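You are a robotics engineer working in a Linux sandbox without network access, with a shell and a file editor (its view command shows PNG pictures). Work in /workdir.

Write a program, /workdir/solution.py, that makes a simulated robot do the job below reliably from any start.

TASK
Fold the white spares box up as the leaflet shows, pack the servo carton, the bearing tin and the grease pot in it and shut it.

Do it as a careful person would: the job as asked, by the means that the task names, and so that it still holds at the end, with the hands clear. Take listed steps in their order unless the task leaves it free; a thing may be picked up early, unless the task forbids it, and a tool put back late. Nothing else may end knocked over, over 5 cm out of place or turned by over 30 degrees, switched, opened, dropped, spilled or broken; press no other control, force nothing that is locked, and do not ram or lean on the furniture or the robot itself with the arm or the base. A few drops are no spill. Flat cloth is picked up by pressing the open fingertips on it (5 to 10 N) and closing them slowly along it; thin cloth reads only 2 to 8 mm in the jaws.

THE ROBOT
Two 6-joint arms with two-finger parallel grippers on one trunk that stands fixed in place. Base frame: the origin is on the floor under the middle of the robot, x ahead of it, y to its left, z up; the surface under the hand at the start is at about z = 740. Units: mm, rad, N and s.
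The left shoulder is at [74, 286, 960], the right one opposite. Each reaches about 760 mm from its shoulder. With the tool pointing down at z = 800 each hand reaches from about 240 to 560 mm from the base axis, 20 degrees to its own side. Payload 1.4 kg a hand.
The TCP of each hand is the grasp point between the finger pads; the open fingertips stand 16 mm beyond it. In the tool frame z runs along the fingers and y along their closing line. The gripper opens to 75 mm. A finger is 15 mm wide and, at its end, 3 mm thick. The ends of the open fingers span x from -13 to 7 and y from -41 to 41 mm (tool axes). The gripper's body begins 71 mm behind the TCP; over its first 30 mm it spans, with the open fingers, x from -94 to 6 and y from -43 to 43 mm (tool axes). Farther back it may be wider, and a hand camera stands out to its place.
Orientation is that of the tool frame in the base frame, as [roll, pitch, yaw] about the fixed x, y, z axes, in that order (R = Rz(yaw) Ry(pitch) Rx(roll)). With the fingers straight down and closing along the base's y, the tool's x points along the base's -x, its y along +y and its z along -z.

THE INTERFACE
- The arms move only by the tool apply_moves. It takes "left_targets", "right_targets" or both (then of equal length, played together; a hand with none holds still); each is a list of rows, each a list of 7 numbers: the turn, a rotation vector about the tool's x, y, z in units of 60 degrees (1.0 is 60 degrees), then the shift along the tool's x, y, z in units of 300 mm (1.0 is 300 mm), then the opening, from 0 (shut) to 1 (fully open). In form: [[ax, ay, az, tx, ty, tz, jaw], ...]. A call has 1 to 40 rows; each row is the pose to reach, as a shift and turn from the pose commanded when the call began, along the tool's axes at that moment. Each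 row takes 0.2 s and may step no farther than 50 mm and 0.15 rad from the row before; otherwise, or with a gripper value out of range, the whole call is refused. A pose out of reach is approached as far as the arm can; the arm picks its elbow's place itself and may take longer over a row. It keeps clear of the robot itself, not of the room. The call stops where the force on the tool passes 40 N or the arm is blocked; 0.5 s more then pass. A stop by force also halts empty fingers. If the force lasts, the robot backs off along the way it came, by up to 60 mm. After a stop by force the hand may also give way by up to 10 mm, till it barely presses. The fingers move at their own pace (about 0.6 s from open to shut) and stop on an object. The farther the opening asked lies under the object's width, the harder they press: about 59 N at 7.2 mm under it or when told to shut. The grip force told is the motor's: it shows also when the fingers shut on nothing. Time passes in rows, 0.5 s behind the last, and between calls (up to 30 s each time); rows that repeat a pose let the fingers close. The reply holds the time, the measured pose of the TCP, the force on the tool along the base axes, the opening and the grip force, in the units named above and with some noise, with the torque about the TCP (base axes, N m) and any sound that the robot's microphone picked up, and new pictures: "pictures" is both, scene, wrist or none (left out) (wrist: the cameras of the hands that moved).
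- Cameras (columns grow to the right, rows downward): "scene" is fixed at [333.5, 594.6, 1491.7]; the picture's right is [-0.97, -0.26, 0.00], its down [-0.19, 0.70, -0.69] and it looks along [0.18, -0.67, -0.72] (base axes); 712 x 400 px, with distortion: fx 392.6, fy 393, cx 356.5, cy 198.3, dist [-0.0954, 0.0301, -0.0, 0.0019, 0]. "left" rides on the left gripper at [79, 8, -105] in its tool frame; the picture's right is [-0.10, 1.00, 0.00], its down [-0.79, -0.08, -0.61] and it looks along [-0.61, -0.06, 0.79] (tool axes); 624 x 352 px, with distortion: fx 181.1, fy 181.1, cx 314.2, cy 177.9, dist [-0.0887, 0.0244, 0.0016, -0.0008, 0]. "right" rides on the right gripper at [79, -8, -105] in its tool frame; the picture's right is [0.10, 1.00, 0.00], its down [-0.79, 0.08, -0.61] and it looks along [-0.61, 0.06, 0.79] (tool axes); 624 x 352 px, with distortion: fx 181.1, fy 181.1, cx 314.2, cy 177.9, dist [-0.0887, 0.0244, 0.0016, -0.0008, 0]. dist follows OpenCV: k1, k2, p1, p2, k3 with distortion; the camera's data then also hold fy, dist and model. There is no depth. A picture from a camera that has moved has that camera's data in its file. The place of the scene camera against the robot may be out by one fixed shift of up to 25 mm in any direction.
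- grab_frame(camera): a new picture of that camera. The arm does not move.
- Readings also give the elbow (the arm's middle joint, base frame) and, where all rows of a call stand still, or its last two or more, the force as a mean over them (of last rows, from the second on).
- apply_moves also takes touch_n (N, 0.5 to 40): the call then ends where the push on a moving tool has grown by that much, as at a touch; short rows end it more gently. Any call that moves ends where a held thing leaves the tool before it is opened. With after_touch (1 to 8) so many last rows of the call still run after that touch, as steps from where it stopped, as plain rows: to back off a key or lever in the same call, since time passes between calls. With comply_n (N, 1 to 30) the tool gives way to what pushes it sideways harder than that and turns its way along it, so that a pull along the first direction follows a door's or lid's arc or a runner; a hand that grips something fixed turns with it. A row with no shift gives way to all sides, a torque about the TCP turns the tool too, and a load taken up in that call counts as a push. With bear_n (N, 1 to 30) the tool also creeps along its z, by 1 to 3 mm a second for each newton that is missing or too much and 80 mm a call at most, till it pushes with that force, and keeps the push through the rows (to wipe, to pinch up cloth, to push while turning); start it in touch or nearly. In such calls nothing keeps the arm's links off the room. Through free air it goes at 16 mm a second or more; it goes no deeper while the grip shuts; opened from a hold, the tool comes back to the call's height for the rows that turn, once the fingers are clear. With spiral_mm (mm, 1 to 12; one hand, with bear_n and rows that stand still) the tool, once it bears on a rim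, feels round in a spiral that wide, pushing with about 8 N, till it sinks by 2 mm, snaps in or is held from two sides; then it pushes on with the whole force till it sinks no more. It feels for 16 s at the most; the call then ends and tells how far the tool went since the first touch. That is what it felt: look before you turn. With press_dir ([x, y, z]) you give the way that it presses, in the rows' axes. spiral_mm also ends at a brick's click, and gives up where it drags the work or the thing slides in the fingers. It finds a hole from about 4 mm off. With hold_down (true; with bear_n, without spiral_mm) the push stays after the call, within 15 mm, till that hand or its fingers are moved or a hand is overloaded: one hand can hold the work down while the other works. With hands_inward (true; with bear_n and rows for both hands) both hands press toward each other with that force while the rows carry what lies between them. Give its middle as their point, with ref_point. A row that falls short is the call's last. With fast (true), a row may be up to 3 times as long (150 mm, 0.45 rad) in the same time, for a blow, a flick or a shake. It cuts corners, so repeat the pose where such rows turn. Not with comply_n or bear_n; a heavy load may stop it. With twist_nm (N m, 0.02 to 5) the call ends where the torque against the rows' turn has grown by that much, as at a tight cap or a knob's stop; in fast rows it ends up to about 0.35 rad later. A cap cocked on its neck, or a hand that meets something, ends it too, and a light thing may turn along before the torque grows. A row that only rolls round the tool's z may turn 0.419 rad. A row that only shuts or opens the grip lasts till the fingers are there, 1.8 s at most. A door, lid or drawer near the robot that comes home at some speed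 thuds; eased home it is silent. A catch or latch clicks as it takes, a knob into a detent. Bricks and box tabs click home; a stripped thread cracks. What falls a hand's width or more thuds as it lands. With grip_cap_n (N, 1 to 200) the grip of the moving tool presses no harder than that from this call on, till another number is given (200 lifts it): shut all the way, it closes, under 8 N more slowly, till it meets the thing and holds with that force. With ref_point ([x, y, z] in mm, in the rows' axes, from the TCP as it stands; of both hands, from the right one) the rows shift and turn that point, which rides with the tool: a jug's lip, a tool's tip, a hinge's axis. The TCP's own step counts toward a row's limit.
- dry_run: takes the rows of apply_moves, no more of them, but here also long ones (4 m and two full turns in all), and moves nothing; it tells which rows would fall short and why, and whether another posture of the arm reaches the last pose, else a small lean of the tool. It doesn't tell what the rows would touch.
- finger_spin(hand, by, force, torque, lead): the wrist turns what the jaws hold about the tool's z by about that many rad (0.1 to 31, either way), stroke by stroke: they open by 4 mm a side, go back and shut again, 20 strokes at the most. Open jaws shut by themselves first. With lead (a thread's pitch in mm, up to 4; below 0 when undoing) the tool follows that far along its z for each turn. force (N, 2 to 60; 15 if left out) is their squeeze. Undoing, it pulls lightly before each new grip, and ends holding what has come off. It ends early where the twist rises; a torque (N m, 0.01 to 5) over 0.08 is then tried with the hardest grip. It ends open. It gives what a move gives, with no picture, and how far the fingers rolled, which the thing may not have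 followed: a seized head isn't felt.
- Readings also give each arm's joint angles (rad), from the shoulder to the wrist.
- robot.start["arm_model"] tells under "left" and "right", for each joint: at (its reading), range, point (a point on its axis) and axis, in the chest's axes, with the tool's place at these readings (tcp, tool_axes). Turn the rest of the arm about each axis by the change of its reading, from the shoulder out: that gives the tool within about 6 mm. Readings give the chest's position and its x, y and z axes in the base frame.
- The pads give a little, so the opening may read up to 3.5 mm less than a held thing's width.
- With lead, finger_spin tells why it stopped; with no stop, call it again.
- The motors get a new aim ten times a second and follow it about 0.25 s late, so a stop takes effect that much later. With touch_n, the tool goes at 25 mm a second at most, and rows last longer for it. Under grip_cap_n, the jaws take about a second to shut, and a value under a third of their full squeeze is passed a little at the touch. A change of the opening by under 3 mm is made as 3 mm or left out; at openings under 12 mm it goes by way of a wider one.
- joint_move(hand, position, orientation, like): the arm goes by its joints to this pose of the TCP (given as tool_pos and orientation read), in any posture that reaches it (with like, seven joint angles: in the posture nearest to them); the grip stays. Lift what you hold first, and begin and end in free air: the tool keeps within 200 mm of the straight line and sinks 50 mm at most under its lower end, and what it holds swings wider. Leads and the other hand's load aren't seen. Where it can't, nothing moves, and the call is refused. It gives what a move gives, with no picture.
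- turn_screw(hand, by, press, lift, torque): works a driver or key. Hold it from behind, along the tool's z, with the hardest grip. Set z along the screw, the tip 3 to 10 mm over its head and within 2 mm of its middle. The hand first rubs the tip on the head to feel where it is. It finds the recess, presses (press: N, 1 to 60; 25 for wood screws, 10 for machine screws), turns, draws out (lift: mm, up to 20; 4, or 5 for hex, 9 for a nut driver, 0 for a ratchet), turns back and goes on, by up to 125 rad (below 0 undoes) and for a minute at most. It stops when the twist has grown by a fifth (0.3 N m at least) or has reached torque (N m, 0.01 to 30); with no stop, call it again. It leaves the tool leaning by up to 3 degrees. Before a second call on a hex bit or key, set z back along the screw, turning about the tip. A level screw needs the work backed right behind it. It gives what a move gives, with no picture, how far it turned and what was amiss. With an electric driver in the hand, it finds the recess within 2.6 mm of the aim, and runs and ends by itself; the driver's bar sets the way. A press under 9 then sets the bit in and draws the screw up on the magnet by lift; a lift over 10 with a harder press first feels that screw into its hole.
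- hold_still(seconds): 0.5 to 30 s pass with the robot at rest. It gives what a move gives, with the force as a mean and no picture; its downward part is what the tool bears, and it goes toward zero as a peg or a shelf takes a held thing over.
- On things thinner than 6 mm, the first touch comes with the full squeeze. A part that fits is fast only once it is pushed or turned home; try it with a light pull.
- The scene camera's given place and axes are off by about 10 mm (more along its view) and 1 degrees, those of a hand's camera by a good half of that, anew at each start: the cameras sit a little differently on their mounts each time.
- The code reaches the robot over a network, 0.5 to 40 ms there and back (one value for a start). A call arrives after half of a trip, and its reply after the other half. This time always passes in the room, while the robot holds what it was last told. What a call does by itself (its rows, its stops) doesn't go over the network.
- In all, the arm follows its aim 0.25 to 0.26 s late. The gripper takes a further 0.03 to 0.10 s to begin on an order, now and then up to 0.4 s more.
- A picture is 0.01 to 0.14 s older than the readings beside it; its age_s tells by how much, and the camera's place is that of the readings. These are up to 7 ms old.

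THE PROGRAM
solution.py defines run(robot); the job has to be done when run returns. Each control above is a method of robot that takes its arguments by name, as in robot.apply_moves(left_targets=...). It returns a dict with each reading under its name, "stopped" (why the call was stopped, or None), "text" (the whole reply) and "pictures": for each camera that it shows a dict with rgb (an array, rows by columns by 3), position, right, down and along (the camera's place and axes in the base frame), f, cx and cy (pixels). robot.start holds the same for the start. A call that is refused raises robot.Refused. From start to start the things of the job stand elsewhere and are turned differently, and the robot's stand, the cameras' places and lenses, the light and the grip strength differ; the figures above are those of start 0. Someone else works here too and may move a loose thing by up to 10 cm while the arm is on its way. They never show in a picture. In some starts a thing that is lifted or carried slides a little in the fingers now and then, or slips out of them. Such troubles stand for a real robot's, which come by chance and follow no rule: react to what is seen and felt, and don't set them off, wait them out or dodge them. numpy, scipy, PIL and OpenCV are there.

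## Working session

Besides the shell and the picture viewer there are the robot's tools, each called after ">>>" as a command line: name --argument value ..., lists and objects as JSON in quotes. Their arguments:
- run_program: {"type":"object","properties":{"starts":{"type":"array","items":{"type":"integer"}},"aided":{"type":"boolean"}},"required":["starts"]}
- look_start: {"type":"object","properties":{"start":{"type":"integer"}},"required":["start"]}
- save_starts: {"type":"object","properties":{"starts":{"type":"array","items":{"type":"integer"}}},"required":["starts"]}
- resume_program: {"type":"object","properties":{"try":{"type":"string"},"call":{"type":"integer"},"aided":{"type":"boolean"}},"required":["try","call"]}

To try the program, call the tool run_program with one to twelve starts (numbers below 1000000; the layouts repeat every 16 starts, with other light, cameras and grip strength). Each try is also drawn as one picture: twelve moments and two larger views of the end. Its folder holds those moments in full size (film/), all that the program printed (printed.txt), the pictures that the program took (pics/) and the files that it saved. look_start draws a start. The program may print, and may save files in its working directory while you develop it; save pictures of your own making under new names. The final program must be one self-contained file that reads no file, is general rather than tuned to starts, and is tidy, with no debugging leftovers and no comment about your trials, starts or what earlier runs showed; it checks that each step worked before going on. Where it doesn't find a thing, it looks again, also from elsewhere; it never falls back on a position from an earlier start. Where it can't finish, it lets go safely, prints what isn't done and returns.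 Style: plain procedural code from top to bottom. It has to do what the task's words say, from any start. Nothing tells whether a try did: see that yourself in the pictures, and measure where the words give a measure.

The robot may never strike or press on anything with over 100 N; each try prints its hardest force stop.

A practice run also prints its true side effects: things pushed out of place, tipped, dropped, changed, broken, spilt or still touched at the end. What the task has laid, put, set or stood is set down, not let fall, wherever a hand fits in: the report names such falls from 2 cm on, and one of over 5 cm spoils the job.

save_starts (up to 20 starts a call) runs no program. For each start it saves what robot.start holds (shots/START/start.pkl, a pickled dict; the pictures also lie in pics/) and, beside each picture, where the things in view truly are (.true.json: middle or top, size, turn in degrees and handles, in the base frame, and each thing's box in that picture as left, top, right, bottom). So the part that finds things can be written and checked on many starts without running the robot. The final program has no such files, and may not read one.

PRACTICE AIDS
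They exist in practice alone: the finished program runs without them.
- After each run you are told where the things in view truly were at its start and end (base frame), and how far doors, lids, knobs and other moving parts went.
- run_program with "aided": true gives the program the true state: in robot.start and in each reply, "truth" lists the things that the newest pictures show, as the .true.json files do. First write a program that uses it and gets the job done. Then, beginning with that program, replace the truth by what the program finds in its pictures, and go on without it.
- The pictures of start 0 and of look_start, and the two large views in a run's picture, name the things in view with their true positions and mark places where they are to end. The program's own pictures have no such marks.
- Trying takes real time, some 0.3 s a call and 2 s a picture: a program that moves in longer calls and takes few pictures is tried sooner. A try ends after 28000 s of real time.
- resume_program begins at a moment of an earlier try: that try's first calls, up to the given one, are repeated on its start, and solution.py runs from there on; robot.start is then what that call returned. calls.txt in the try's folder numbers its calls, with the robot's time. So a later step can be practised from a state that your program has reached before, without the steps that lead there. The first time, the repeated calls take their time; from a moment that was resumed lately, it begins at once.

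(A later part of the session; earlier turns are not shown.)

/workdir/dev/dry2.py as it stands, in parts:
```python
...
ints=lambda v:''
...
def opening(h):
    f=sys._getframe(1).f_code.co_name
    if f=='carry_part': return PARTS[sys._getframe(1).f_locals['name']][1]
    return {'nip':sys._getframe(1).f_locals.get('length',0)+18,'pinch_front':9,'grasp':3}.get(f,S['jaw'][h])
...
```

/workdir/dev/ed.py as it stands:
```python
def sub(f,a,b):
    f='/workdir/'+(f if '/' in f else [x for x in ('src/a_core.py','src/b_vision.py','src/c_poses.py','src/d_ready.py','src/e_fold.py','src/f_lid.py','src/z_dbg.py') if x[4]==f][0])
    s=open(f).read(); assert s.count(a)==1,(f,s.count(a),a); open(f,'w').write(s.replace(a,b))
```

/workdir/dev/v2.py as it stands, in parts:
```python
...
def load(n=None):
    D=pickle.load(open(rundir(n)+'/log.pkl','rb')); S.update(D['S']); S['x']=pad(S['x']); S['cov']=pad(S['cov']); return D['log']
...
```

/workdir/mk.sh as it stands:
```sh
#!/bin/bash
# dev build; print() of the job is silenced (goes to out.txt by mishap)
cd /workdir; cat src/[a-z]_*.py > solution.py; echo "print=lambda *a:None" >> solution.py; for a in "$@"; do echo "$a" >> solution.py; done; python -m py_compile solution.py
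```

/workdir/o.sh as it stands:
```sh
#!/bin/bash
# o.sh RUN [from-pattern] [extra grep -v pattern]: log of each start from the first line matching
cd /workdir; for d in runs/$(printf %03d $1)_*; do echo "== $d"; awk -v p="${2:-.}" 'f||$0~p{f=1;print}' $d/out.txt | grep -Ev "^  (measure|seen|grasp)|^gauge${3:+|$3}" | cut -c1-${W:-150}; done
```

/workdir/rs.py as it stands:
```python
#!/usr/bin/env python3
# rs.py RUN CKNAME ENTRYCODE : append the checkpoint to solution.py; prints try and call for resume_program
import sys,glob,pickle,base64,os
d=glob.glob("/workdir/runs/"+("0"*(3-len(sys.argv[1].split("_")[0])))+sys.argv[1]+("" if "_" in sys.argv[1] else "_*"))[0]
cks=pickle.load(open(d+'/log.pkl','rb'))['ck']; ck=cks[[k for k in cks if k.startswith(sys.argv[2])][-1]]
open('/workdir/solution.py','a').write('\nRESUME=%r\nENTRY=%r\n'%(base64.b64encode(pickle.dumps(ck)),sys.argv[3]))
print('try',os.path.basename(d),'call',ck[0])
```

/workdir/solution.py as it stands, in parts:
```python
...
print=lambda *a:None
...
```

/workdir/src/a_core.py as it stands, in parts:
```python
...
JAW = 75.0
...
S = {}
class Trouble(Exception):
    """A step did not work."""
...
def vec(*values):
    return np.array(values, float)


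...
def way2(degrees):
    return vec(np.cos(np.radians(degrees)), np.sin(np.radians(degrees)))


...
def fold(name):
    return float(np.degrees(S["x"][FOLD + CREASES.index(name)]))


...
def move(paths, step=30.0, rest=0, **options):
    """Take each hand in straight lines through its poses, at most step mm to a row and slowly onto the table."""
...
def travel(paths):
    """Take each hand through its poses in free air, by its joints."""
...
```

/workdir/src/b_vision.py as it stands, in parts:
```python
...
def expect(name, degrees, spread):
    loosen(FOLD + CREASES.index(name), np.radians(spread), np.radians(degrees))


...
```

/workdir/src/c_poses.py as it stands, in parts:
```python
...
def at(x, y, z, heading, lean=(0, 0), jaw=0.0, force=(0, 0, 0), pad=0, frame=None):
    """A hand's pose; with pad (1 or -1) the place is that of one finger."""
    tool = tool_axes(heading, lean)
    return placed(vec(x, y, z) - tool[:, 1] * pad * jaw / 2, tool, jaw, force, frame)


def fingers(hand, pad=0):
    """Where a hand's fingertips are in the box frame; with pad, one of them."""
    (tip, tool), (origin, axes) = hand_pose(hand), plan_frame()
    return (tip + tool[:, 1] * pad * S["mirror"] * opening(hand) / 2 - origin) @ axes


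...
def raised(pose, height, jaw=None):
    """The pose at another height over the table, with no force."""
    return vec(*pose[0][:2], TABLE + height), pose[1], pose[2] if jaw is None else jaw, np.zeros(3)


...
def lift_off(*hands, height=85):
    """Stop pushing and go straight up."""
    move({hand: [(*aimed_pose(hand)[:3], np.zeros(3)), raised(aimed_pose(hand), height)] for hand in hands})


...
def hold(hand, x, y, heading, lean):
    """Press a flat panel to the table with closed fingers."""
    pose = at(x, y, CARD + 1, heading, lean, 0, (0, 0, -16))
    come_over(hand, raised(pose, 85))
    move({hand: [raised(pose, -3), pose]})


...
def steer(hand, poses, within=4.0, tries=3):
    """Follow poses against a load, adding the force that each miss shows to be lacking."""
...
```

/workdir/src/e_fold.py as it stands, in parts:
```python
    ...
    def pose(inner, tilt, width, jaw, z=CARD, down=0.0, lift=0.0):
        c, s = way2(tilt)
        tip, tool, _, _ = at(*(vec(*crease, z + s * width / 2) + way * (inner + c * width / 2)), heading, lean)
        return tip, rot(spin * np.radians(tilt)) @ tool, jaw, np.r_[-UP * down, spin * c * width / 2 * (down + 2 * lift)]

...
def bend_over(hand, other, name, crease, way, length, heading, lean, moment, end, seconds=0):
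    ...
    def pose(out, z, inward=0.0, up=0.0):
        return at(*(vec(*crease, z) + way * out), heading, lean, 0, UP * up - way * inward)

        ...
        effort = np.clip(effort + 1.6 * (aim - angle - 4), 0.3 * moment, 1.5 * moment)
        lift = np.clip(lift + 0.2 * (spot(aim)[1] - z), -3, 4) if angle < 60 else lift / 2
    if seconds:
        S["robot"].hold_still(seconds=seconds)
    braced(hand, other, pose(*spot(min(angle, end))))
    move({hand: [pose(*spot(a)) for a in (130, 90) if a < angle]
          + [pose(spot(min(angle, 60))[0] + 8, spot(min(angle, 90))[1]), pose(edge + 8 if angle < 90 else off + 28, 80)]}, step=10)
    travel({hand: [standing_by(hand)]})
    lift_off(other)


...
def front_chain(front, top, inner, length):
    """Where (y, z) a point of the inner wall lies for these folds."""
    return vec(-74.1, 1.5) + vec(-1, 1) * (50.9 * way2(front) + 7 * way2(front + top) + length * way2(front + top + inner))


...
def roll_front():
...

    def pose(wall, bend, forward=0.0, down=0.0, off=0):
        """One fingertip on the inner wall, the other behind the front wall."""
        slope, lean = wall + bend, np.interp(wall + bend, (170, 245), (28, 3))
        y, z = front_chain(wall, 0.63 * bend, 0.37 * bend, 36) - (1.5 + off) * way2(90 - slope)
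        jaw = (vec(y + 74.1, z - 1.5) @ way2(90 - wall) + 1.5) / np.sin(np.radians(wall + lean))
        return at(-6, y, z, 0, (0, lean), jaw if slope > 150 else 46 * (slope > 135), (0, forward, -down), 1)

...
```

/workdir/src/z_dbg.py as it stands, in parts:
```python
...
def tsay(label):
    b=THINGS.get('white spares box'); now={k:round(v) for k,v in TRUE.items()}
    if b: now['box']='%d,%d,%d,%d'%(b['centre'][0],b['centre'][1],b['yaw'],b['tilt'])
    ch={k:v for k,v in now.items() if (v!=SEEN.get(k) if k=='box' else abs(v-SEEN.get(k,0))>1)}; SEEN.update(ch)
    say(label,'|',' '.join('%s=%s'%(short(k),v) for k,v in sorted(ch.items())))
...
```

>>> resume_program --try "057_start3" --call 322 --aided true

```text
start 3: the program did not end by itself; ended at 563 s after 24 calls; force stops 0; side effects: spares box inner is still touched; picture: runs/058_start3/film.png
truly, at the start (base frame, mm): white spares box middle [337.0, 188.0, 741.0], turned -174.0 degrees; servo carton middle [273.0, -190.0, 750.0], turned -175.0 degrees; white spares box inside top [337.0, 186.0, 743.0], turned -174.0 degrees; bearing tin middle [467.0, -204.0, 749.0], turned 70.0 degrees; grease pot middle [190.0, -85.0, 750.0], turned 11.0 degrees; white spares box lid flap middle [369.0, -94.0, 741.0], turned to 0.0 degrees (shut 90.0, open 0.0); white spares box right lid wing middle [253.0, -20.0, 741.0], turned to 0.0 degrees (shut 90.0, open 0.0); white spares box lid middle [358.0, -5.0, 741.0], turned to 0.0 degrees (shut 90.0, open 0.0); white spares box back wall middle [348.0, 89.0, 741.0], turned to -0.0 degrees (shut 90.0, open 0.0); white spares box right side middle [220.0, 175.0, 741.0], turned to 0.0 degrees (shut 90.0, open 0.0); white spares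 box right back ear middle [231.0, 76.0, 741.0], turned to 0.0 degrees (shut 90.0, open 0.0); white spares box front wall middle [325.0, 287.0, 741.0], turned to -0.0 degrees (shut 90.0, open 0.0); white spares box right front ear middle [209.0, 274.0, 741.0], turned to -0.0 degrees (shut 90.0, open 0.0); white spares box left side middle [453.0, 201.0, 741.0], turned to 0.0 degrees (shut 90.0, open 0.0); white spares box left lid wing middle [464.0, 4.0, 741.0], turned to 0.0 degrees (shut 90.0, open 0.0); white spares box wall top middle [322.0, 316.0, 741.0], turned to -0.0 degrees (shut 90.0, open 0.0)
truly, at the end (base frame, mm): white spares box middle [393.0, -50.0, 742.0], turned 162.0 degrees; servo carton middle [405.0, -378.0, 750.0], turned 167.0 degrees; white spares box inside top [393.0, -52.0, 743.0], turned 162.0 degrees; bearing tin middle [531.0, -278.0, 749.0], turned 59.0 degrees; grease pot middle [469.0, -335.0, 750.0], turned 6.0 degrees; white spares box inner wall middle [423.0, 39.0, 756.0], turned to 47.0 degrees (shut 90.0, open 0.0); white spares box front wall middle [425.0, 44.0, 747.0], turned to 11.4 degrees (shut 90.0, open 0.0); white spares box wall top middle [432.0, 65.0, 754.0], turned to 122.1 degrees (shut 90.0, open 0.0); white spares box right front ear middle [350.0, 32.0, 771.0], turned to 103.0 degrees (shut 90.0, open 0.0); white spares box left front ear middle [476.0, -10.0, 770.0], turned to 103.6 degrees (shut 90.0, open 0.0); white spares box right back ear middle [307.0, -99.0, 771.0], turned to 84.4 degrees (shut 90.0, open 0.0); white spares box right side middle [303.0, -20.0, 767.0], turned to 81.7 degrees (shut 90.0, open 0.0); white spares box left back ear middle [432.0, -149.0, 770.0], turned to 68.2 degrees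 (shut 90.0, open 0.0); white spares box back wall middle [362.0, -145.0, 742.0], turned to -0.0 degrees (shut 90.0, open 0.0); white spares box left side middle [483.0, -80.0, 767.0], turned to 83.2 degrees (shut 90.0, open 0.0); white spares box lid middle [332.0, -235.0, 742.0], turned to 0.0 degrees (shut 90.0, open 0.0)
truly, parts that move: white spares box lid flap turns from 90 (shut) to 0 (open) degrees: 0 at the start, 0 to 0.1 on the way, 0.1 at the end; white spares box right lid wing turns from 90 (shut) to 0 (open) degrees: 0 at the start, 0 to 0.3 on the way, 0.3 at the end; white spares box lid turns from 90 (shut) to 0 (open) degrees: 0 at the start, -0.1 to 0 on the way, 0 at the end; white spares box back wall turns from 90 (shut) to 0 (open) degrees: -0 at the start, -0 to 0.1 on the way, -0 at the end; white spares box right side turns from 90 (shut) to 0 (open) degrees: 0 at the start, 0 to 88.1 on the way, 81.7 at the end; white spares box right back ear turns from 90 (shut) to 0 (open) degrees: 0 at the start, 0 to 84.7 on the way, 84.4 at the end; white spares box front wall turns from 90 (shut) to 0 (open) degrees: -0 at the start, -0 to 51.7 on the way, 11.4 at the end; white spares box right front ear turns from 90 (shut) to 0 (open) degrees: -0 at the start, -0 to 112.8 on the way, 103 at the end
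```

```bash
cd /workdir; ./o.sh 58
```

```text
== runs/058_start3
  miss 2,-4,0 F0,2,0 j0 | BE+=85 BE-=68 box=394,-44,162,0 F=42 FE+=74 FE-=80 I=24 S+=74 S-=84 T=52
  miss 0,-3,0 F0,1,0 j0 | 
  miss -1,-1,0 F0,1,0 j0 | box=394,-45,162,0 F=52 FE+=76 FE-=82 I=26 T=56
  miss 0,0,-3 F0,0,-1 j43 | F=35 FE+=74 FE-=77 I=32 T=68
  miss -1,8,-8 F0,1,-3 j43 | F=32 FE+=83 I=36 S+=78 T=80
  miss -1,6,-6 F0,3,-6 j43 | FE+=90 FE-=81 S+=82 S-=87 T=83
  miss -1,15,-6 F1,3,-8 j43 | F=18 FE+=84 I=38 S+=88 S-=90 T=90
  miss -1,15,-5 F1,4,-8 j43 | 
  miss 0,14,7 F1,3,-8 j36 | F=9 FE+=98 FE-=99 I=45 S+=86 S-=87 T=120
  miss 1,4,5 F0,4,-6 j36 | 
  miss 1,-11,-2 F0,5,-4 j29 | F=17 FE+=113 FE-=114 S+=83 S-=84
  miss 1,-11,-2 F0,3,-4 j29 | 
  -6,-56,21 j26.2 g0 | box=394,-46,162,0 F=12 FE+=102 FE-=103
  -4,-66,17 j0.0 g42 | box=393,-50,162,0 I=47 T=122
TROUBLE the inner wall did not close up to the front wall [('roll_front', 1587)] | 
END wall 65 cpu 1 clock 563 B=0 BE+=84 BE-=68 flap=0 F=11 FE+=103 FE-=103 I=47 lid=0 S+=81 S-=83 T=122 W+=0 W-=0
```

```bash
cd /workdir/dev; python - <<'E'
from ed import sub
sub('e','''        slope, lean = wall + bend, np.interp(wall + bend, (170, 245), (28, 3))
        y, z = front_chain(wall, 0.63 * bend, 0.37 * bend, 36) - (1.5 + off) * way2(90 - slope)
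        jaw = (vec(y + 74.1, z - 1.5) @ way2(90 - wall) + 1.5) / np.sin(np.radians(wall + lean))
        return at(-6, y, z, 0, (0, lean), jaw if slope > 150 else 46 * (slope > 135), (0, forward, -down), 1)
''','''        slope, lean = wall + bend, np.interp(wall + bend, (185, 245), (30, 3))
        y, z = front_chain(wall, 0.65 * bend, 0.35 * bend, np.interp(slope, (185, 235), (25, 33))) - (1.5 + off) * way2(90 - slope)
        jaw = (vec(y + 74.1, z - 1.5) @ way2(90 - wall) + 1.5) / np.sin(np.radians(wall + lean))
        return at(-6, y, z, 0, (0, lean), min(jaw + 2 * max(184 - slope, 0), JAW), (0, forward, -down), 1)
''')
sub('e','''    stations = ((42, 70, 1.5, 0.5), (56, 76, 2, 1), (68, 86, 2, 2), (76, 102, 2, 3), (82, 118, 1, 4), (86, 134, 0, 4), (88, 148, 0, 3))
''','''    stations = ((42, 70, 1.5, 0.5), (55, 75, 2.2, 1), (67, 86, 2.7, 2), (74, 98, 2.7, 3.5), (79, 107, 2, 4), (83, 120, 1, 4),
                (86, 134, 0, 4), (88, 148, 0, 3))
''')
sub('e','''    move({hand: [pose(36, 95)]}, step=10)
    move({hand: [pose(36, 95, 36)]}, rest=2, grip_cap_n=200)
    move({hand: [pose(36, 95, 36, out=75)]})
''','''    move({hand: [pose(50, 115), pose(68, 115), pose(84, 122)]}, step=10, rest=1)
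    tsay("  up %s j%.1f" % (ints(fingers(hand)), opening(hand)))  #D
    move({hand: [pose(65, 112), pose(44, 100)]}, step=10)
    move({hand: [pose(44, 100, 36)]}, rest=2, grip_cap_n=200)
    move({hand: [pose(44, 100, 36, out=75)]})
''')
sub('e','(("front", 38, 15), ("top", 46, 6), ("inner", 14, 20))','(("front", 42, 15), ("top", 46, 6), ("inner", 14, 20))')
E
python dry2.py -1 524 150 fcrease roll; cd ..;  ./mk.sh "STOP='lock the tabs'" "ONCE=True"; ./rs.py 54_start3 'raise the front' 'go("crease")'
```

```text
roll TROUBLE the inner wall did not close up to the front wall [('roll_front', 257)]
fcrease      21s arms=17(j5/j5@crease_top:212<chain:124) l:tab-=-1(fback@crease_top:210<chain:124)
fcrease/obs   1s 
roll         20s r:back ear-=-1(fback@hold:125<roll_front:239) l:inner=-15(fback@steer:139<roll_front:247) l:tab-=-10(fback@steer:139<roll_front:247)
roll/obs      1s l~front=6(tip@observe:28<chain:125) l~top=3(tip@observe:28<chain:125) l~inner=-9(finger@observe:28<chain:125)
try 054_start3 call 305
```

```bash
cd /workdir/dev; python - <<'E'
from ed import sub
sub('e','hold(other, -14, 95, 0, (0, -25))','hold(other, -14, 145, 0, (0, -22))')
sub('e','[pose(50, 115), pose(68, 115), pose(84, 122)]','[pose(50, 115, 0, 3), pose(68, 115, 0, 3), pose(84, 120, 0, 3)]')
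E
ARMS=80 python dry2.py -1 524 150 fcrease; cd ..;  ./mk.sh "STOP='lock the tabs'" "ONCE=True"; ./rs.py 54_start3 'raise the front' 'go("crease")'
```

```text
fcrease      21s arms=67(j5/j5) beam=25(C:rcam) l:tab-=-1(fback@crease_top:210<chain:124)
fcrease/obs   1s 
try 054_start3 call 305
```

>>> resume_program --try "054_start3" --call 305 --aided true

```text
start 3: the program did not end by itself; ended at 562 s after 39 calls; force stops 0; side effects: spares box is still touched; spares box front is still touched; spares box inner is still touched; picture: runs/059_start3/film.png
truly, at the start (base frame, mm): white spares box middle [337.0, 188.0, 741.0], turned -174.0 degrees; servo carton middle [273.0, -190.0, 750.0], turned -175.0 degrees; white spares box inside top [337.0, 186.0, 743.0], turned -174.0 degrees; bearing tin middle [467.0, -204.0, 749.0], turned 70.0 degrees; grease pot middle [190.0, -85.0, 750.0], turned 11.0 degrees; white spares box lid flap middle [369.0, -94.0, 741.0], turned to 0.0 degrees (shut 90.0, open 0.0); white spares box right lid wing middle [253.0, -20.0, 741.0], turned to 0.0 degrees (shut 90.0, open 0.0); white spares box lid middle [358.0, -5.0, 741.0], turned to 0.0 degrees (shut 90.0, open 0.0); white spares box back wall middle [348.0, 89.0, 741.0], turned to -0.0 degrees (shut 90.0, open 0.0); white spares box right side middle [220.0, 175.0, 741.0], turned to 0.0 degrees (shut 90.0, open 0.0); white spares box right back ear middle [231.0, 76.0, 741.0], turned to 0.0 degrees (shut 90.0, open 0.0); white spares box front wall middle [325.0, 287.0, 741.0], turned to -0.0 degrees (shut 90.0, open 0.0); white spares box right front ear middle [209.0, 274.0, 741.0], turned to -0.0 degrees (shut 90.0, open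 0.0); white spares box left side middle [453.0, 201.0, 741.0], turned to 0.0 degrees (shut 90.0, open 0.0); white spares box left lid wing middle [464.0, 4.0, 741.0], turned to 0.0 degrees (shut 90.0, open 0.0); white spares box wall top middle [322.0, 316.0, 741.0], turned to -0.0 degrees (shut 90.0, open 0.0)
truly, at the end (base frame, mm): white spares box middle [398.0, -47.0, 741.0], turned 161.0 degrees; servo carton middle [405.0, -378.0, 750.0], turned 167.0 degrees; white spares box inside top [398.0, -48.0, 743.0], turned 161.0 degrees; bearing tin middle [531.0, -278.0, 749.0], turned 59.0 degrees; grease pot middle [469.0, -335.0, 750.0], turned 6.0 degrees; white spares box wall top middle [421.0, 20.0, 794.0], turned to 64.0 degrees (shut 90.0, open 0.0); white spares box inner wall middle [412.0, -6.0, 791.0], turned to 36.7 degrees (shut 90.0, open 0.0); white spares box front wall middle [422.0, 23.0, 767.0], turned to 90.5 degrees (shut 90.0, open 0.0); white spares box right back ear middle [316.0, -96.0, 766.0], turned to 84.6 degrees (shut 90.0, open 0.0); white spares box right front ear middle [351.0, 25.0, 766.0], turned to 129.5 degrees (shut 90.0, open 0.0); white spares box back wall middle [366.0, -141.0, 741.0], turned to 0.1 degrees (shut 90.0, open 0.0); white spares box right side middle [313.0, -17.0, 767.0], turned to 92.1 degrees (shut 90.0, open 0.0); white spares box left front ear middle [481.0, -1.0, 768.0], turned to 91.1 degrees (shut 90.0, open 0.0); white spares box left back ear middle [434.0, -140.0, 768.0], turned to 77.1 degrees (shut 90.0, open 0.0); white spares box left side middle [486.0, -77.0, 767.0], turned to 87.9 degrees (shut 90.0, open 0.0); white spares box lid middle [335.0, -230.0, 742.0], turned to -0.1 degrees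 (shut 90.0, open 0.0)
truly, parts that move: white spares box lid flap turns from 90 (shut) to 0 (open) degrees: 0 at the start, 0 to 0.1 on the way, 0.1 at the end; white spares box right lid wing turns from 90 (shut) to 0 (open) degrees: 0 at the start, 0 to 0.3 on the way, 0.3 at the end; white spares box lid turns from 90 (shut) to 0 (open) degrees: 0 at the start, -0.1 to 0.1 on the way, -0.1 at the end; white spares box back wall turns from 90 (shut) to 0 (open) degrees: -0 at the start, -0.1 to 0.1 on the way, 0.1 at the end; white spares box right side turns from 90 (shut) to 0 (open) degrees: 0 at the start, 0 to 92.1 on the way, 92.1 at the end; white spares box right back ear turns from 90 (shut) to 0 (open) degrees: 0 at the start, 0 to 84.7 on the way, 84.6 at the end; white spares box front wall turns from 90 (shut) to 0 (open) degrees: -0 at the start, -0 to 90.5 on the way, 90.5 at the end; white spares box right front ear turns from 90 (shut) to 0 (open) degrees: -0 at the start, -0 to 130.7 on the way, 129.5 at the end
```

```bash
cd /workdir; ./o.sh 59
```

```text
== runs/059_start3
  clamped -6,-111,33 j3.0 | BE+=85 BE-=77 box=386,-45,161,0 F=40 FE+=74 FE-=74 I=6 S+=74 S-=76 T=24
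  85 -5,-109,36 j3.4 | F=45 I=8 T=32
  103 -5,-118,24 j3.4 | F=24 T=74
  120 -4,-119,21 j2.7 | F=18 T=94
  up -5,-93,50 j2.7 | F=62 FE+=80 FE-=80 T=52
OBS t534 614/966 err -1,0,0 T+4 I-4 | F=39 FE+=74 FE-=74 I=17 T=48
CK crease the top of the front 323
  miss 0,-4,0 F0,2,0 j75 | box=398,-46,161,0 F=44 FE-=84 I=24 S-=88 T=52
  miss 0,-4,0 F0,1,0 j75 | 
  miss 0,-2,1 F0,1,0 j75 | F=54 FE+=76 FE-=86 T=54
  miss 1,1,1 F0,1,-1 j75 | F=63 FE+=83 I=28 T=61
  miss 1,-1,-2 F0,1,-2 j58 | F=74 FE+=100 FE-=88 I=30
  miss 1,1,-5 F0,0,-3 j35 | F=78 FE+=108 S+=78
  miss 1,1,-5 F1,1,-5 j35 | 
  miss 1,-3,-8 F1,1,-7 j35 | F=88 FE+=125 I=32 S+=85 T=63
  miss 1,-4,-8 F2,1,-9 j35 | FE-=90
  miss 1,-3,-15 F2,0,-9 j33 | F=90 FE+=131 S+=91 T=66
  miss 1,-3,-15 F1,0,-9 j33 | 
  miss 1,-4,-23 F1,1,-8 j31 | I=34
  miss 1,-4,-23 F1,0,-8 j31 | 
TROUBLE the inner wall did not go down [('roll_front', 1582)] | 
END wall 117 cpu 4 clock 562 B=0 BE+=84 BE-=77 flap=0 F=90 FE+=129 FE-=91 I=36 lid=0 S+=92 S-=87 T=64 W+=0 W-=0
```

```bash
cd /workdir/dev; python - <<'E'
from ed import sub
sub('e','''    stations = ((42, 70, 1.5, 0.5), (55, 75, 2.2, 1), (67, 86, 2.7, 2), (74, 98, 2.7, 3.5), (79, 107, 2, 4), (83, 120, 1, 4),
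                (86, 134, 0, 4), (88, 148, 0, 3))
    steer(hand, [pose(a, max(b, bend + 5), forward, down) for a, b, forward, down in stations if a > wall], 4, 2)
    if fingers(hand, 1)[2] > 34:
''','''    stations = ((50, 72, 1.8, 0.7), (64, 77, 2.4, 1.2), (77, 84, 2.7, 2))
    steer(hand, [pose(a, max(b, bend + 5), forward, down) for a, b, forward, down in stations if a > wall], 4, 1)
    for _ in range(3):
        steer(hand, [pose(81, 96, 2.5, 3.5), pose(82, 110, 1, 5), pose(83, 126, 0, 5.5)], 4, 2)
        if fingers(hand, 1)[2] < 47:
            break
        # The ears were caught under the inner wall: ease it, so that they slip out.
        move({hand: [pose(85, 100, 1, 3), pose(85, 74, 1.5, 0.5)]}, step=8, rest=2)
        tsay("  eased")  #D
    steer(hand, [pose(86, 138, 0, 4), pose(88, 150, 0, 3)], 4, 2)
    if fingers(hand, 1)[2] > 36:
''')
sub('e','''    def pose(wall, slope, jaw=0.0, down=0.0, out=-2.0):''','''    def pose(wall, slope, jaw=0.0, down=0.0, forward=0.0, out=-2.0):''')
sub('e','jaw, (0, 0, -down))\n\n    wall = fold("front")','jaw, (0, forward, -down))\n\n    wall = fold("front")')
sub('e','[pose(50, 115, 0, 3), pose(68, 115, 0, 3), pose(84, 120, 0, 3)]','[pose(50, 115, 0, 2, 1), pose(68, 118, 0, 2, 2), pose(82, 122, 0, 2, 3)]')
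sub('e','((85, 4), (103, 6), (120, 7))','((85, 4), (103, 5), (122, 5.5))')
E
cd ..;  ./mk.sh "STOP='lock the tabs'" "ONCE=True"; ./rs.py 54_start3 'raise the front' 'go("crease")'
```

```text
try 054_start3 call 305
```

>>> resume_program --try "054_start3" --call 305 --aided true

```text
start 3: the program did not end by itself; ended at 586 s after 56 calls; force stops 0; side effects: spares box roll is still touched; spares box inner is still touched; picture: runs/060_start3/film.png
truly, at the start (base frame, mm): white spares box middle [337.0, 188.0, 741.0], turned -174.0 degrees; servo carton middle [273.0, -190.0, 750.0], turned -175.0 degrees; white spares box inside top [337.0, 186.0, 743.0], turned -174.0 degrees; bearing tin middle [467.0, -204.0, 749.0], turned 70.0 degrees; grease pot middle [190.0, -85.0, 750.0], turned 11.0 degrees; white spares box lid flap middle [369.0, -94.0, 741.0], turned to 0.0 degrees (shut 90.0, open 0.0); white spares box right lid wing middle [253.0, -20.0, 741.0], turned to 0.0 degrees (shut 90.0, open 0.0); white spares box lid middle [358.0, -5.0, 741.0], turned to 0.0 degrees (shut 90.0, open 0.0); white spares box back wall middle [348.0, 89.0, 741.0], turned to -0.0 degrees (shut 90.0, open 0.0); white spares box right side middle [220.0, 175.0, 741.0], turned to 0.0 degrees (shut 90.0, open 0.0); white spares box right back ear middle [231.0, 76.0, 741.0], turned to 0.0 degrees (shut 90.0, open 0.0); white spares box front wall middle [325.0, 287.0, 741.0], turned to -0.0 degrees (shut 90.0, open 0.0); white spares box right front ear middle [209.0, 274.0, 741.0], turned to -0.0 degrees (shut 90.0, open 0.0); white spares box left side middle [453.0, 201.0, 741.0], turned to 0.0 degrees (shut 90.0, open 0.0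); white spares box left lid wing middle [464.0, 4.0, 741.0], turned to 0.0 degrees (shut 90.0, open 0.0); white spares box wall top middle [322.0, 316.0, 741.0], turned to -0.0 degrees (shut 90.0, open 0.0)
truly, at the end (base frame, mm): white spares box middle [390.0, -85.0, 742.0], turned 161.0 degrees; servo carton middle [405.0, -385.0, 750.0], turned 178.0 degrees; white spares box inside top [389.0, -86.0, 743.0], turned 161.0 degrees; bearing tin middle [531.0, -278.0, 749.0], turned 59.0 degrees; grease pot middle [469.0, -335.0, 750.0], turned 6.0 degrees; white spares box inner wall middle [420.0, 2.0, 790.0], turned to 75.2 degrees (shut 90.0, open 0.0); white spares box front wall middle [421.0, 4.0, 757.0], turned to 38.6 degrees (shut 90.0, open 0.0); white spares box wall top middle [428.0, 23.0, 777.0], turned to 43.5 degrees (shut 90.0, open 0.0); white spares box right front ear middle [353.0, 8.0, 770.0], turned to 81.8 degrees (shut 90.0, open 0.0); white spares box left front ear middle [476.0, -35.0, 769.0], turned to 80.4 degrees (shut 90.0, open 0.0); white spares box right side middle [301.0, -53.0, 767.0], turned to 84.7 degrees (shut 90.0, open 0.0); white spares box right back ear middle [304.0, -132.0, 770.0], turned to 84.5 degrees (shut 90.0, open 0.0); white spares box left back ear middle [426.0, -179.0, 769.0], turned to 77.6 degrees (shut 90.0, open 0.0); white spares box back wall middle [357.0, -179.0, 742.0], turned to -0.2 degrees (shut 90.0, open 0.0); white spares box left side middle [478.0, -116.0, 767.0], turned to 85.3 degrees (shut 90.0, open 0.0); white spares box lid middle [325.0, -268.0, 742.0], turned to -0.0 degrees (shut 90.0, open 0.0)
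truly, parts that move: white spares box lid flap turns from 90 (shut) to 0 (open) degrees: 0 at the start, 0 to 0.1 on the way, 0.1 at the end; white spares box right lid wing turns from 90 (shut) to 0 (open) degrees: 0 at the start, 0 to 0.3 on the way, 0.3 at the end; white spares box lid turns from 90 (shut) to 0 (open) degrees: 0 at the start, -0.1 to 0.1 on the way, -0 at the end; white spares box back wall turns from 90 (shut) to 0 (open) degrees: -0 at the start, -0.2 to 0.1 on the way, -0.2 at the end; white spares box right side turns from 90 (shut) to 0 (open) degrees: 0 at the start, 0 to 91.9 on the way, 84.7 at the end; white spares box right back ear turns from 90 (shut) to 0 (open) degrees: 0 at the start, 0 to 84.7 on the way, 84.5 at the end; white spares box front wall turns from 90 (shut) to 0 (open) degrees: -0 at the start, -0 to 85.4 on the way, 38.6 at the end; white spares box right front ear turns from 90 (shut) to 0 (open) degrees: -0 at the start, -0 to 115.3 on the way, 81.8 at the end
```

```bash
cd /workdir; ./o.sh 60
```

```text
== runs/060_start3
  clamped -6,-110,33 j3.0 | BE+=85 BE-=77 box=386,-44,161,0 F=41 FE+=74 FE-=74 I=6 S+=74 S-=76 T=24
  85 -6,-109,35 j3.4 | F=44 I=9 T=33
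  103 -5,-118,24 j3.4 | F=25 I=6 T=74
  122 -5,-118,24 j2.7 | F=22 T=93
  up -5,-84,53 j2.7 | F=74 FE+=84 FE-=84 T=42
OBS t535 612/990 err -1,0,0 T+18 I-18 | F=39 FE+=74 FE-=74 I=17 T=48
CK crease the top of the front 323
  miss 1,-5,1 F0,2,-1 j75 | box=399,-46,161,0 F=50 FE-=85 I=25 S-=87 T=55
  miss 1,-3,1 F0,1,-1 j75 | F=60 FE+=79 T=58
  miss 2,0,0 F0,1,-1 j75 | F=71 FE+=92 FE-=88 I=27
  miss 2,-6,-2 F0,2,-4 j49 | F=82 FE+=110 I=30 S+=78
  miss 1,-6,-1 F0,1,-3 j49 | T=60
  miss 1,1,-2 F0,-1,-5 j35 | FE+=112 I=34 S+=87 T=68
  miss 1,0,-8 F0,-2,-6 j35 | F=85 FE+=115 S+=92 T=72
  miss 2,0,-7 F1,-1,-8 j35 | 
  eased | F=68 FE+=86 I=31 S+=85 T=65
  miss 3,-5,0 F0,2,-4 j50 | FE+=90 I=35 T=70
  miss 3,-5,0 F0,2,-3 j50 | 
  miss 3,5,1 F0,-1,-4 j36 | F=72 I=40 S+=90 S-=90 T=74
  miss 3,5,1 F1,0,-5 j36 | 
  miss 3,6,-7 F1,0,-6 j34 | box=399,-47,161,0 F=74 I=53 T=66
  miss 3,5,-7 F2,2,-9 j34 | FE-=90
  eased | F=47 FE+=82 FE-=84 I=26 S+=84 S-=87 T=48
  miss 4,4,3 F0,2,-4 j50 | F=53 I=32 T=46
  miss 4,4,3 F0,3,-3 j50 | 
  miss 4,17,7 F1,2,-5 j46 | F=46 FE+=80 I=72 T=21
  miss 4,16,7 F1,5,-4 j46 | F=48 T=19
  miss 4,12,-2 F1,5,-5 j46 | F=56 FE+=82 FE-=86 S+=82 T=17
  miss 4,13,-2 F1,5,-7 j46 | 
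  miss 4,23,2 F0,0,-4 j46 | F=42 FE+=78 FE-=83 I=75 T=37
  miss 4,22,2 F0,4,-5 j46 | box=399,-48,161,0
  miss 4,17,-6 F1,5,-5 j46 | F=50 FE+=80 FE-=85 I=73 S+=80
  miss 4,17,-6 F1,4,-6 j46 | 
  -5,-51,25 j46.0 g50 | box=389,-86,161,0 F=43 FE+=82 FE-=82 I=75 S+=82 S-=85 T=39
  -5,-56,21 j45.6 g48 | box=390,-85,161,0 F=39 FE-=80 S+=85 T=43
TROUBLE the inner wall did not close up to the front wall [('roll_front', 1597)] | 
END wall 170 cpu 3 clock 585 B=0 BE+=84 BE-=77 flap=0 F=38 FE+=81 FE-=80 I=75 lid=0 S+=84 S-=85 T=43 W+=0 W-=0
```

```bash
cd /workdir/dev; python - <<'E'
s=open('/workdir/src/e_fold.py').read()
a=s.index('    def pose(wall, bend, forward=0.0, down=0.0, off=0):'); b=s.index('    lift_off(other)\n    move({hand: [pinch(13')
new='''    def pose(wall, bend, lever, forward=0.0, down=0.0, wide=False, off=0):
        """One fingertip on the inner wall, the other behind the front wall."""
        slope, lean = wall + bend, np.interp(wall + bend, (175, 245), (34, 3))
        y, z = front_chain(wall, 0.65 * bend, 0.35 * bend, lever) - (1.5 + off) * way2(90 - slope)
        jaw = (vec(y + 74.1, z - 1.5) @ way2(90 - wall) + 1.5) / np.sin(np.radians(wall + lean))
        return at(-6, y, z, 0, (0, lean), JAW if wide else jaw, (0, forward, -down), 1)

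    def pinch(z, jaw, down=0.0, y=-69.5):
        return at(-6, y, z, 0, (0, 0), jaw, (0, 0, -down))

    hold(other, -14, 30, 0, (0, -28))
    first = pose(wall, bend, 23, wide=True, off=18)
    travel({hand: [raised(first, 125)]})
    move({hand: [first]}, grip_cap_n=14)
    for name, degrees, spread in (("front", 45, 15), ("top", 48, 6), ("inner", fold("inner") + 20, 25)):
        expect(name, degrees, spread)
    stations = ((50, 72, 1.8, 0.7), (65, 78, 2.6, 1.2), (78, 87, 3.2, 2))
    steer(hand, [pose(a, max(b, bend + 5), 23, forward, down, True) for a, b, forward, down in stations if a > wall], 4, 1)
    steer(hand, [pose(79, max(88, bend + 5), 24, 3.5, 2)], 4, 1)
    for _ in range(3):
        # With the inner wall eased, the ears slip out from under it.
        steer(hand, [pose(88, 80, 32, 3.8, 1)], 3.5, 2)
        steer(hand, [pose(88, 95, 36, 2.5, 3.5), pose(88, 110, 37, 2, 5), pose(88, 124, 37, 2, 6)], 4, 2)
        if fingers(hand, 1)[2] < 43:
            break
        move({hand: [pose(88, 100, 36, 3, 3)]}, step=8)
    steer(hand, [pose(88, 137, 37, 2, 4.5), pose(89, 150, 37, 2, 3)], 4, 2)
    if fingers(hand, 1)[2] > 33 or opening(hand) > S["jaw"][hand] + 6:
        raise Trouble("the inner wall did not go down")
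'''
open('/workdir/src/e_fold.py','w').write(s[:a]+new+s[b:])
E
cd ..;  ./mk.sh "STOP='lock the tabs'" "ONCE=True"; ./rs.py 60_start3 'crease' 'go("roll")'
```

```text
try 060_start3 call 323
```

>>> resume_program --try "060_start3" --call 323 --aided true

```text
start 3: the program did not end by itself; ended at 575 s after 32 calls; force stops 0; side effects: spares box is still touched; spares box front is still touched; spares box inner is still touched; picture: runs/061_start3/film.png
truly, at the start (base frame, mm): white spares box middle [337.0, 188.0, 741.0], turned -174.0 degrees; servo carton middle [273.0, -190.0, 750.0], turned -175.0 degrees; white spares box inside top [337.0, 186.0, 743.0], turned -174.0 degrees; bearing tin middle [467.0, -204.0, 749.0], turned 70.0 degrees; grease pot middle [190.0, -85.0, 750.0], turned 11.0 degrees; white spares box lid flap middle [369.0, -94.0, 741.0], turned to 0.0 degrees (shut 90.0, open 0.0); white spares box right lid wing middle [253.0, -20.0, 741.0], turned to 0.0 degrees (shut 90.0, open 0.0); white spares box lid middle [358.0, -5.0, 741.0], turned to 0.0 degrees (shut 90.0, open 0.0); white spares box back wall middle [348.0, 89.0, 741.0], turned to -0.0 degrees (shut 90.0, open 0.0); white spares box right side middle [220.0, 175.0, 741.0], turned to 0.0 degrees (shut 90.0, open 0.0); white spares box right back ear middle [231.0, 76.0, 741.0], turned to 0.0 degrees (shut 90.0, open 0.0); white spares box front wall middle [325.0, 287.0, 741.0], turned to -0.0 degrees (shut 90.0, open 0.0); white spares box right front ear middle [209.0, 274.0, 741.0], turned to -0.0 degrees (shut 90.0, open 0.0); white spares box left side middle [453.0, 201.0, 741.0], turned to 0.0 degrees (shut 90.0, open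 0.0); white spares box left lid wing middle [464.0, 4.0, 741.0], turned to 0.0 degrees (shut 90.0, open 0.0); white spares box wall top middle [322.0, 316.0, 741.0], turned to -0.0 degrees (shut 90.0, open 0.0)
truly, at the end (base frame, mm): white spares box middle [399.0, -50.0, 741.0], turned 161.0 degrees; servo carton middle [405.0, -378.0, 750.0], turned 167.0 degrees; white spares box inside top [398.0, -51.0, 743.0], turned 161.0 degrees; bearing tin middle [531.0, -278.0, 749.0], turned 59.0 degrees; grease pot middle [469.0, -335.0, 750.0], turned 6.0 degrees; white spares box inner wall middle [419.0, 9.0, 794.0], turned to 46.5 degrees (shut 90.0, open 0.0); white spares box front wall middle [425.0, 29.0, 766.0], turned to 69.3 degrees (shut 90.0, open 0.0); white spares box wall top middle [427.0, 35.0, 792.0], turned to 64.4 degrees (shut 90.0, open 0.0); white spares box right front ear middle [360.0, 36.0, 769.0], turned to 93.8 degrees (shut 90.0, open 0.0); white spares box right back ear middle [314.0, -99.0, 768.0], turned to 84.6 degrees (shut 90.0, open 0.0); white spares box back wall middle [367.0, -144.0, 741.0], turned to 0.1 degrees (shut 90.0, open 0.0); white spares box right side middle [311.0, -20.0, 767.0], turned to 86.9 degrees (shut 90.0, open 0.0); white spares box left front ear middle [482.0, -2.0, 769.0], turned to 87.3 degrees (shut 90.0, open 0.0); white spares box left back ear middle [436.0, -143.0, 768.0], turned to 77.7 degrees (shut 90.0, open 0.0); white spares box left side middle [487.0, -79.0, 767.0], turned to 86.9 degrees (shut 90.0, open 0.0); white spares box lid middle [337.0, -234.0, 742.0], turned to -0.1 degrees (shut 90.0, open 0.0)
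truly, parts that move: white spares box lid flap turns from 90 (shut) to 0 (open) degrees: 0 at the start, 0 to 0.1 on the way, 0.1 at the end; white spares box right lid wing turns from 90 (shut) to 0 (open) degrees: 0 at the start, 0 to 0.3 on the way, 0.3 at the end; white spares box lid turns from 90 (shut) to 0 (open) degrees: 0 at the start, -0.1 to 0.1 on the way, -0.1 at the end; white spares box back wall turns from 90 (shut) to 0 (open) degrees: -0 at the start, -0.1 to 0.6 on the way, 0.1 at the end; white spares box right side turns from 90 (shut) to 0 (open) degrees: 0 at the start, 0 to 86.9 on the way, 86.9 at the end; white spares box right back ear turns from 90 (shut) to 0 (open) degrees: 0 at the start, 0 to 84.7 on the way, 84.6 at the end; white spares box front wall turns from 90 (shut) to 0 (open) degrees: -0 at the start, -0 to 77.3 on the way, 69.3 at the end; white spares box right front ear turns from 90 (shut) to 0 (open) degrees: -0 at the start, -0 to 106.5 on the way, 93.8 at the end
```

```bash
cd /workdir; ./o.sh 61
```

```text
== runs/061_start3
  miss 1,-5,1 F0,2,-1 j75 | BE+=85 BE-=78 box=400,-47,161,0 F=51 FE+=75 FE-=85 I=25 S+=74 S-=87 T=54
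  miss 1,-3,1 F0,1,0 j75 | F=63 FE+=80 FE-=87 T=57
  miss 1,-3,-3 F0,1,-1 j75 | F=73 FE+=93 I=27
  miss 1,-4,2 F0,4,-2 j58 | F=66 FE+=82 T=50
  miss 1,9,4 F0,4,-1 j56 | F=60 FE+=80 I=34
  miss 1,7,4 F0,6,-1 j56 | box=400,-48,161,0 F=62
  miss 1,10,-2 F0,2,-4 j55 | I=36 T=54
  miss 1,9,-1 F1,5,-5 j56 | 
  miss 1,4,-6 F1,6,-8 j56 | F=68 FE+=88
  miss 1,3,-6 F1,6,-8 j56 | 
  miss 1,-2,-9 F1,5,-10 j56 | F=73 FE+=96 I=40 S+=76
  miss 1,-2,-7 F1,5,-10 j55 | 
  miss 1,5,12 F0,4,-1 j55 | box=399,-49,161,0 F=58 FE+=80 S+=78
  miss 1,5,12 F0,4,2 j55 | box=399,-49,161,1
  miss 1,7,7 F0,2,-4 j54 | box=399,-49,161,0 T=58
  miss 1,6,6 F0,3,-2 j54 | T=56
  miss 2,3,0 F0,4,-3 j54 | box=399,-50,161,0 F=64 FE+=86
  miss 2,-1,-5 F0,4,-4 j54 | F=69 FE+=94
  miss 2,-1,-5 F1,4,-6 j54 | 
  miss 2,-5,-8 F0,2,-4 j54 | F=74 FE+=100 I=42
  miss 2,-5,-7 F1,2,-6 j54 | 
  miss 1,-9,-10 F1,1,-7 j54 | F=77 FE+=106 S+=81
  miss 2,-2,-7 F1,1,-8 j54 | F=69 FE+=94 I=46 S+=87 T=64
TROUBLE the inner wall did not go down [('roll_front', 1590)] | 
END wall 91 cpu 1 clock 574 B=0 BE+=84 BE-=77 flap=0 F=69 FE+=93 FE-=87 I=46 lid=0 S+=86 S-=86 T=64 W+=0 W-=0
```

```bash
cd /workdir/dev; python - <<'E'
from ed import sub
sub('e','JAW if wide else jaw, (0, forward, -down), 1)','48 if wide else jaw, (0, forward, -down), 1)')
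sub('e','''    steer(hand, [pose(79, max(88, bend + 5), 24, 3.5, 2)], 4, 1)
''','')
sub('e','((50, 72, 1.8, 0.7), (65, 78, 2.6, 1.2), (78, 87, 3.2, 2))','((50, 72, 1.8, 0.7), (65, 78, 2.6, 1.2), (80, 85, 3.2, 2))')
sub('e','steer(hand, [pose(88, 80, 32, 3.8, 1)], 3.5, 2)','steer(hand, [pose(88, 82, 31, 3.8, 1)], 3.5, 2)')
E
cd ..;  ./mk.sh "STOP='lock the tabs'" "ONCE=True"; ./rs.py 60_start3 'crease' 'go("roll")'
```

```text
try 060_start3 call 323
```

>>> resume_program --try "060_start3" --call 323 --aided true

```text
start 3: the program did not end by itself; ended at 577 s after 31 calls; force stops 0; side effects: none; picture: runs/062_start3/film.png
truly, at the start (base frame, mm): white spares box middle [337.0, 188.0, 741.0], turned -174.0 degrees; servo carton middle [273.0, -190.0, 750.0], turned -175.0 degrees; white spares box inside top [337.0, 186.0, 743.0], turned -174.0 degrees; bearing tin middle [467.0, -204.0, 749.0], turned 70.0 degrees; grease pot middle [190.0, -85.0, 750.0], turned 11.0 degrees; white spares box lid flap middle [369.0, -94.0, 741.0], turned to 0.0 degrees (shut 90.0, open 0.0); white spares box right lid wing middle [253.0, -20.0, 741.0], turned to 0.0 degrees (shut 90.0, open 0.0); white spares box lid middle [358.0, -5.0, 741.0], turned to 0.0 degrees (shut 90.0, open 0.0); white spares box back wall middle [348.0, 89.0, 741.0], turned to -0.0 degrees (shut 90.0, open 0.0); white spares box right side middle [220.0, 175.0, 741.0], turned to 0.0 degrees (shut 90.0, open 0.0); white spares box right back ear middle [231.0, 76.0, 741.0], turned to 0.0 degrees (shut 90.0, open 0.0); white spares box front wall middle [325.0, 287.0, 741.0], turned to -0.0 degrees (shut 90.0, open 0.0); white spares box right front ear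 middle [209.0, 274.0, 741.0], turned to -0.0 degrees (shut 90.0, open 0.0); white spares box left side middle [453.0, 201.0, 741.0], turned to 0.0 degrees (shut 90.0, open 0.0); white spares box left lid wing middle [464.0, 4.0, 741.0], turned to 0.0 degrees (shut 90.0, open 0.0); white spares box wall top middle [322.0, 316.0, 741.0], turned to -0.0 degrees (shut 90.0, open 0.0)
truly, at the end (base frame, mm): white spares box middle [400.0, -50.0, 742.0], turned 161.0 degrees; servo carton middle [405.0, -378.0, 750.0], turned 167.0 degrees; white spares box inside top [399.0, -52.0, 743.0], turned 161.0 degrees; bearing tin middle [531.0, -278.0, 749.0], turned 59.0 degrees; grease pot middle [469.0, -335.0, 750.0], turned 6.0 degrees; white spares box inner wall middle [421.0, 13.0, 769.0], turned to 105.8 degrees (shut 90.0, open 0.0); white spares box front wall middle [424.0, 20.0, 767.0], turned to 89.7 degrees (shut 90.0, open 0.0); white spares box wall top middle [423.0, 17.0, 794.0], turned to 73.0 degrees (shut 90.0, open 0.0); white spares box right front ear middle [363.0, 37.0, 768.0], turned to 89.6 degrees (shut 90.0, open 0.0); white spares box right back ear middle [315.0, -99.0, 768.0], turned to 84.3 degrees (shut 90.0, open 0.0); white spares box right side middle [312.0, -20.0, 767.0], turned to 88.5 degrees (shut 90.0, open 0.0); white spares box back wall middle [367.0, -145.0, 742.0], turned to -0.1 degrees (shut 90.0, open 0.0); white spares box left back ear middle [435.0, -144.0, 767.0], turned to 77.2 degrees (shut 90.0, open 0.0); white spares box left side middle [486.0, -80.0, 767.0], turned to 89.7 degrees (shut 90.0, open 0.0); white spares box lid middle [336.0, -234.0, 741.0], turned to 0.1 degrees (shut 90.0, open 0.0); white spares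 box right lid wing middle [235.0, -203.0, 742.0], turned to 0.3 degrees (shut 90.0, open 0.0)
truly, parts that move: white spares box lid flap turns from 90 (shut) to 0 (open) degrees: 0 at the start, 0 to 0.1 on the way, 0.1 at the end; white spares box right lid wing turns from 90 (shut) to 0 (open) degrees: 0 at the start, 0 to 0.3 on the way, 0.3 at the end; white spares box lid turns from 90 (shut) to 0 (open) degrees: 0 at the start, -0.2 to 0.1 on the way, 0.1 at the end; white spares box back wall turns from 90 (shut) to 0 (open) degrees: -0 at the start, -0.9 to 0.1 on the way, -0.1 at the end; white spares box right side turns from 90 (shut) to 0 (open) degrees: 0 at the start, 0 to 89.6 on the way, 88.5 at the end; white spares box right back ear turns from 90 (shut) to 0 (open) degrees: 0 at the start, 0 to 84.7 on the way, 84.3 at the end; white spares box front wall turns from 90 (shut) to 0 (open) degrees: -0 at the start, -0 to 90.5 on the way, 89.7 at the end; white spares box right front ear turns from 90 (shut) to 0 (open) degrees: -0 at the start, -0 to 112.1 on the way, 89.6 at the end
```

```bash
cd /workdir; ./o.sh 62
```

```text
== runs/062_start3
  miss 1,-4,0 F0,2,-1 j48 | BE+=85 BE-=77 box=400,-46,161,0 F=50 FE+=74 FE-=84 I=25 S+=74 S-=87 T=55
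  miss 1,-3,1 F0,2,-1 j48 | F=63 FE+=80 FE-=86 T=58
  miss 2,-2,-2 F0,1,-1 j48 | F=75 FE+=96 FE-=88 I=27
  miss 2,-2,-2 F0,4,-1 j45 | box=400,-47,161,0 F=90 FE+=108 FE-=90 S+=77 T=50
  miss 2,-2,-5 F0,2,-4 j49 | FE+=112 FE-=92 I=30 S+=80 T=53
  miss 1,-2,-4 F0,3,-5 j49 | 
  miss 3,-1,8 F1,2,-7 j46 | F=88 FE+=91 FE-=90 I=40 S+=88 T=81
  miss 2,0,7 F1,1,-5 j47 | FE+=89
  miss 3,0,4 F0,0,-4 j41 | I=45 T=84
  miss 3,0,3 F0,0,-3 j41 | 
  miss 3,-1,1 F0,2,-4 j35 | I=49 S-=89 T=89
!! stopped stopped in row 3 (left hand): the held thing left the tool; the commanded pose is now the 
  miss 3,-1,-1 F0,2,-3 j28 | I=61
  -8,-62,18 j25.1 g2 | box=399,-48,161,0 I=63 T=92
  -6,-68,17 j8.7 g42 | box=399,-51,161,1 F=90 I=109 T=71
  -6,-68,17 j8.7 g41 | box=400,-51,161,1
!! left hand ou row 1 (row 1: the arm can't take that pose from this posture; short by 0.0 mm and 0.052 ra
TROUBLE a move ended early: row 1 (row 1: the arm can't take that pose from this posture; short by 0.0 mm and 0.052 ra [('roll_front', 1601), ('move',
END wall 83 cpu 1 clock 577 B=0 BE+=84 BE-=77 flap=0 F=89 FE+=89 FE-=89 I=105 lid=0 S+=88 S-=89 T=73 W+=0 W-=0
```

```bash
cd /workdir/dev; python - <<'E'
import pickle,numpy as np
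np.set_printoptions(precision=2,suppress=True)
D=pickle.load(open('/workdir/runs/062_start3/log.pkl','rb'))
print(D['S']['model']['left']['range'].T)
for e in D['log'][-12:]:
    if e['kind']=='move': print(e['aim']['left'], np.array(e['reply']['left_joint angles']), [str(v)[:200] for k,v in e['reply'].items() if 'reach' in k])
E
```

```text
[[-2.49 -1.45  0.12 -1.45  0.12 -1.97]
 [ 2.93  1.97  2.96  1.45  3.02  1.97]]
[0.6  0.9  1.32 0.79 1.33 0.25] [0.6  0.91 0.   1.32 0.8  1.32 0.25] []
[0.63 0.93 1.28 0.84 1.44 0.28] [0.63 0.93 0.   1.28 0.85 1.43 0.28] []
[0.63 0.93 1.28 0.84 1.44 0.28] [0.64 0.93 0.   1.28 0.85 1.44 0.29] []
[0.63 0.93 1.28 0.84 1.44 0.28] [0.64 0.93 0.   1.28 0.85 1.44 0.29] []
[0.66 0.97 1.23 0.88 1.53 0.31] [0.67 0.96 0.   1.23 0.89 1.52 0.31] []
[0.65 0.97 1.24 0.87 1.53 0.3 ] [0.66 0.96 0.   1.23 0.89 1.52 0.3 ] []
[0.65 0.97 1.24 0.87 1.53 0.3 ] [0.65 0.96 0.   1.23 0.89 1.51 0.29] []
[0.65 0.97 1.24 0.87 1.53 0.3 ] [0.65 0.96 0.   1.24 0.88 1.51 0.29] []
[0.65 0.97 1.24 0.87 1.53 0.3 ] [0.65 0.96 0.   1.24 0.88 1.52 0.3 ] []
[0.65 0.97 1.24 0.87 1.53 0.3 ] [0.65 0.95 0.   1.24 0.89 1.51 0.29] ["row 1 (row 1: the arm can't take that pose from this posture; short by 0.0 mm and 0.052 rad)"]
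```

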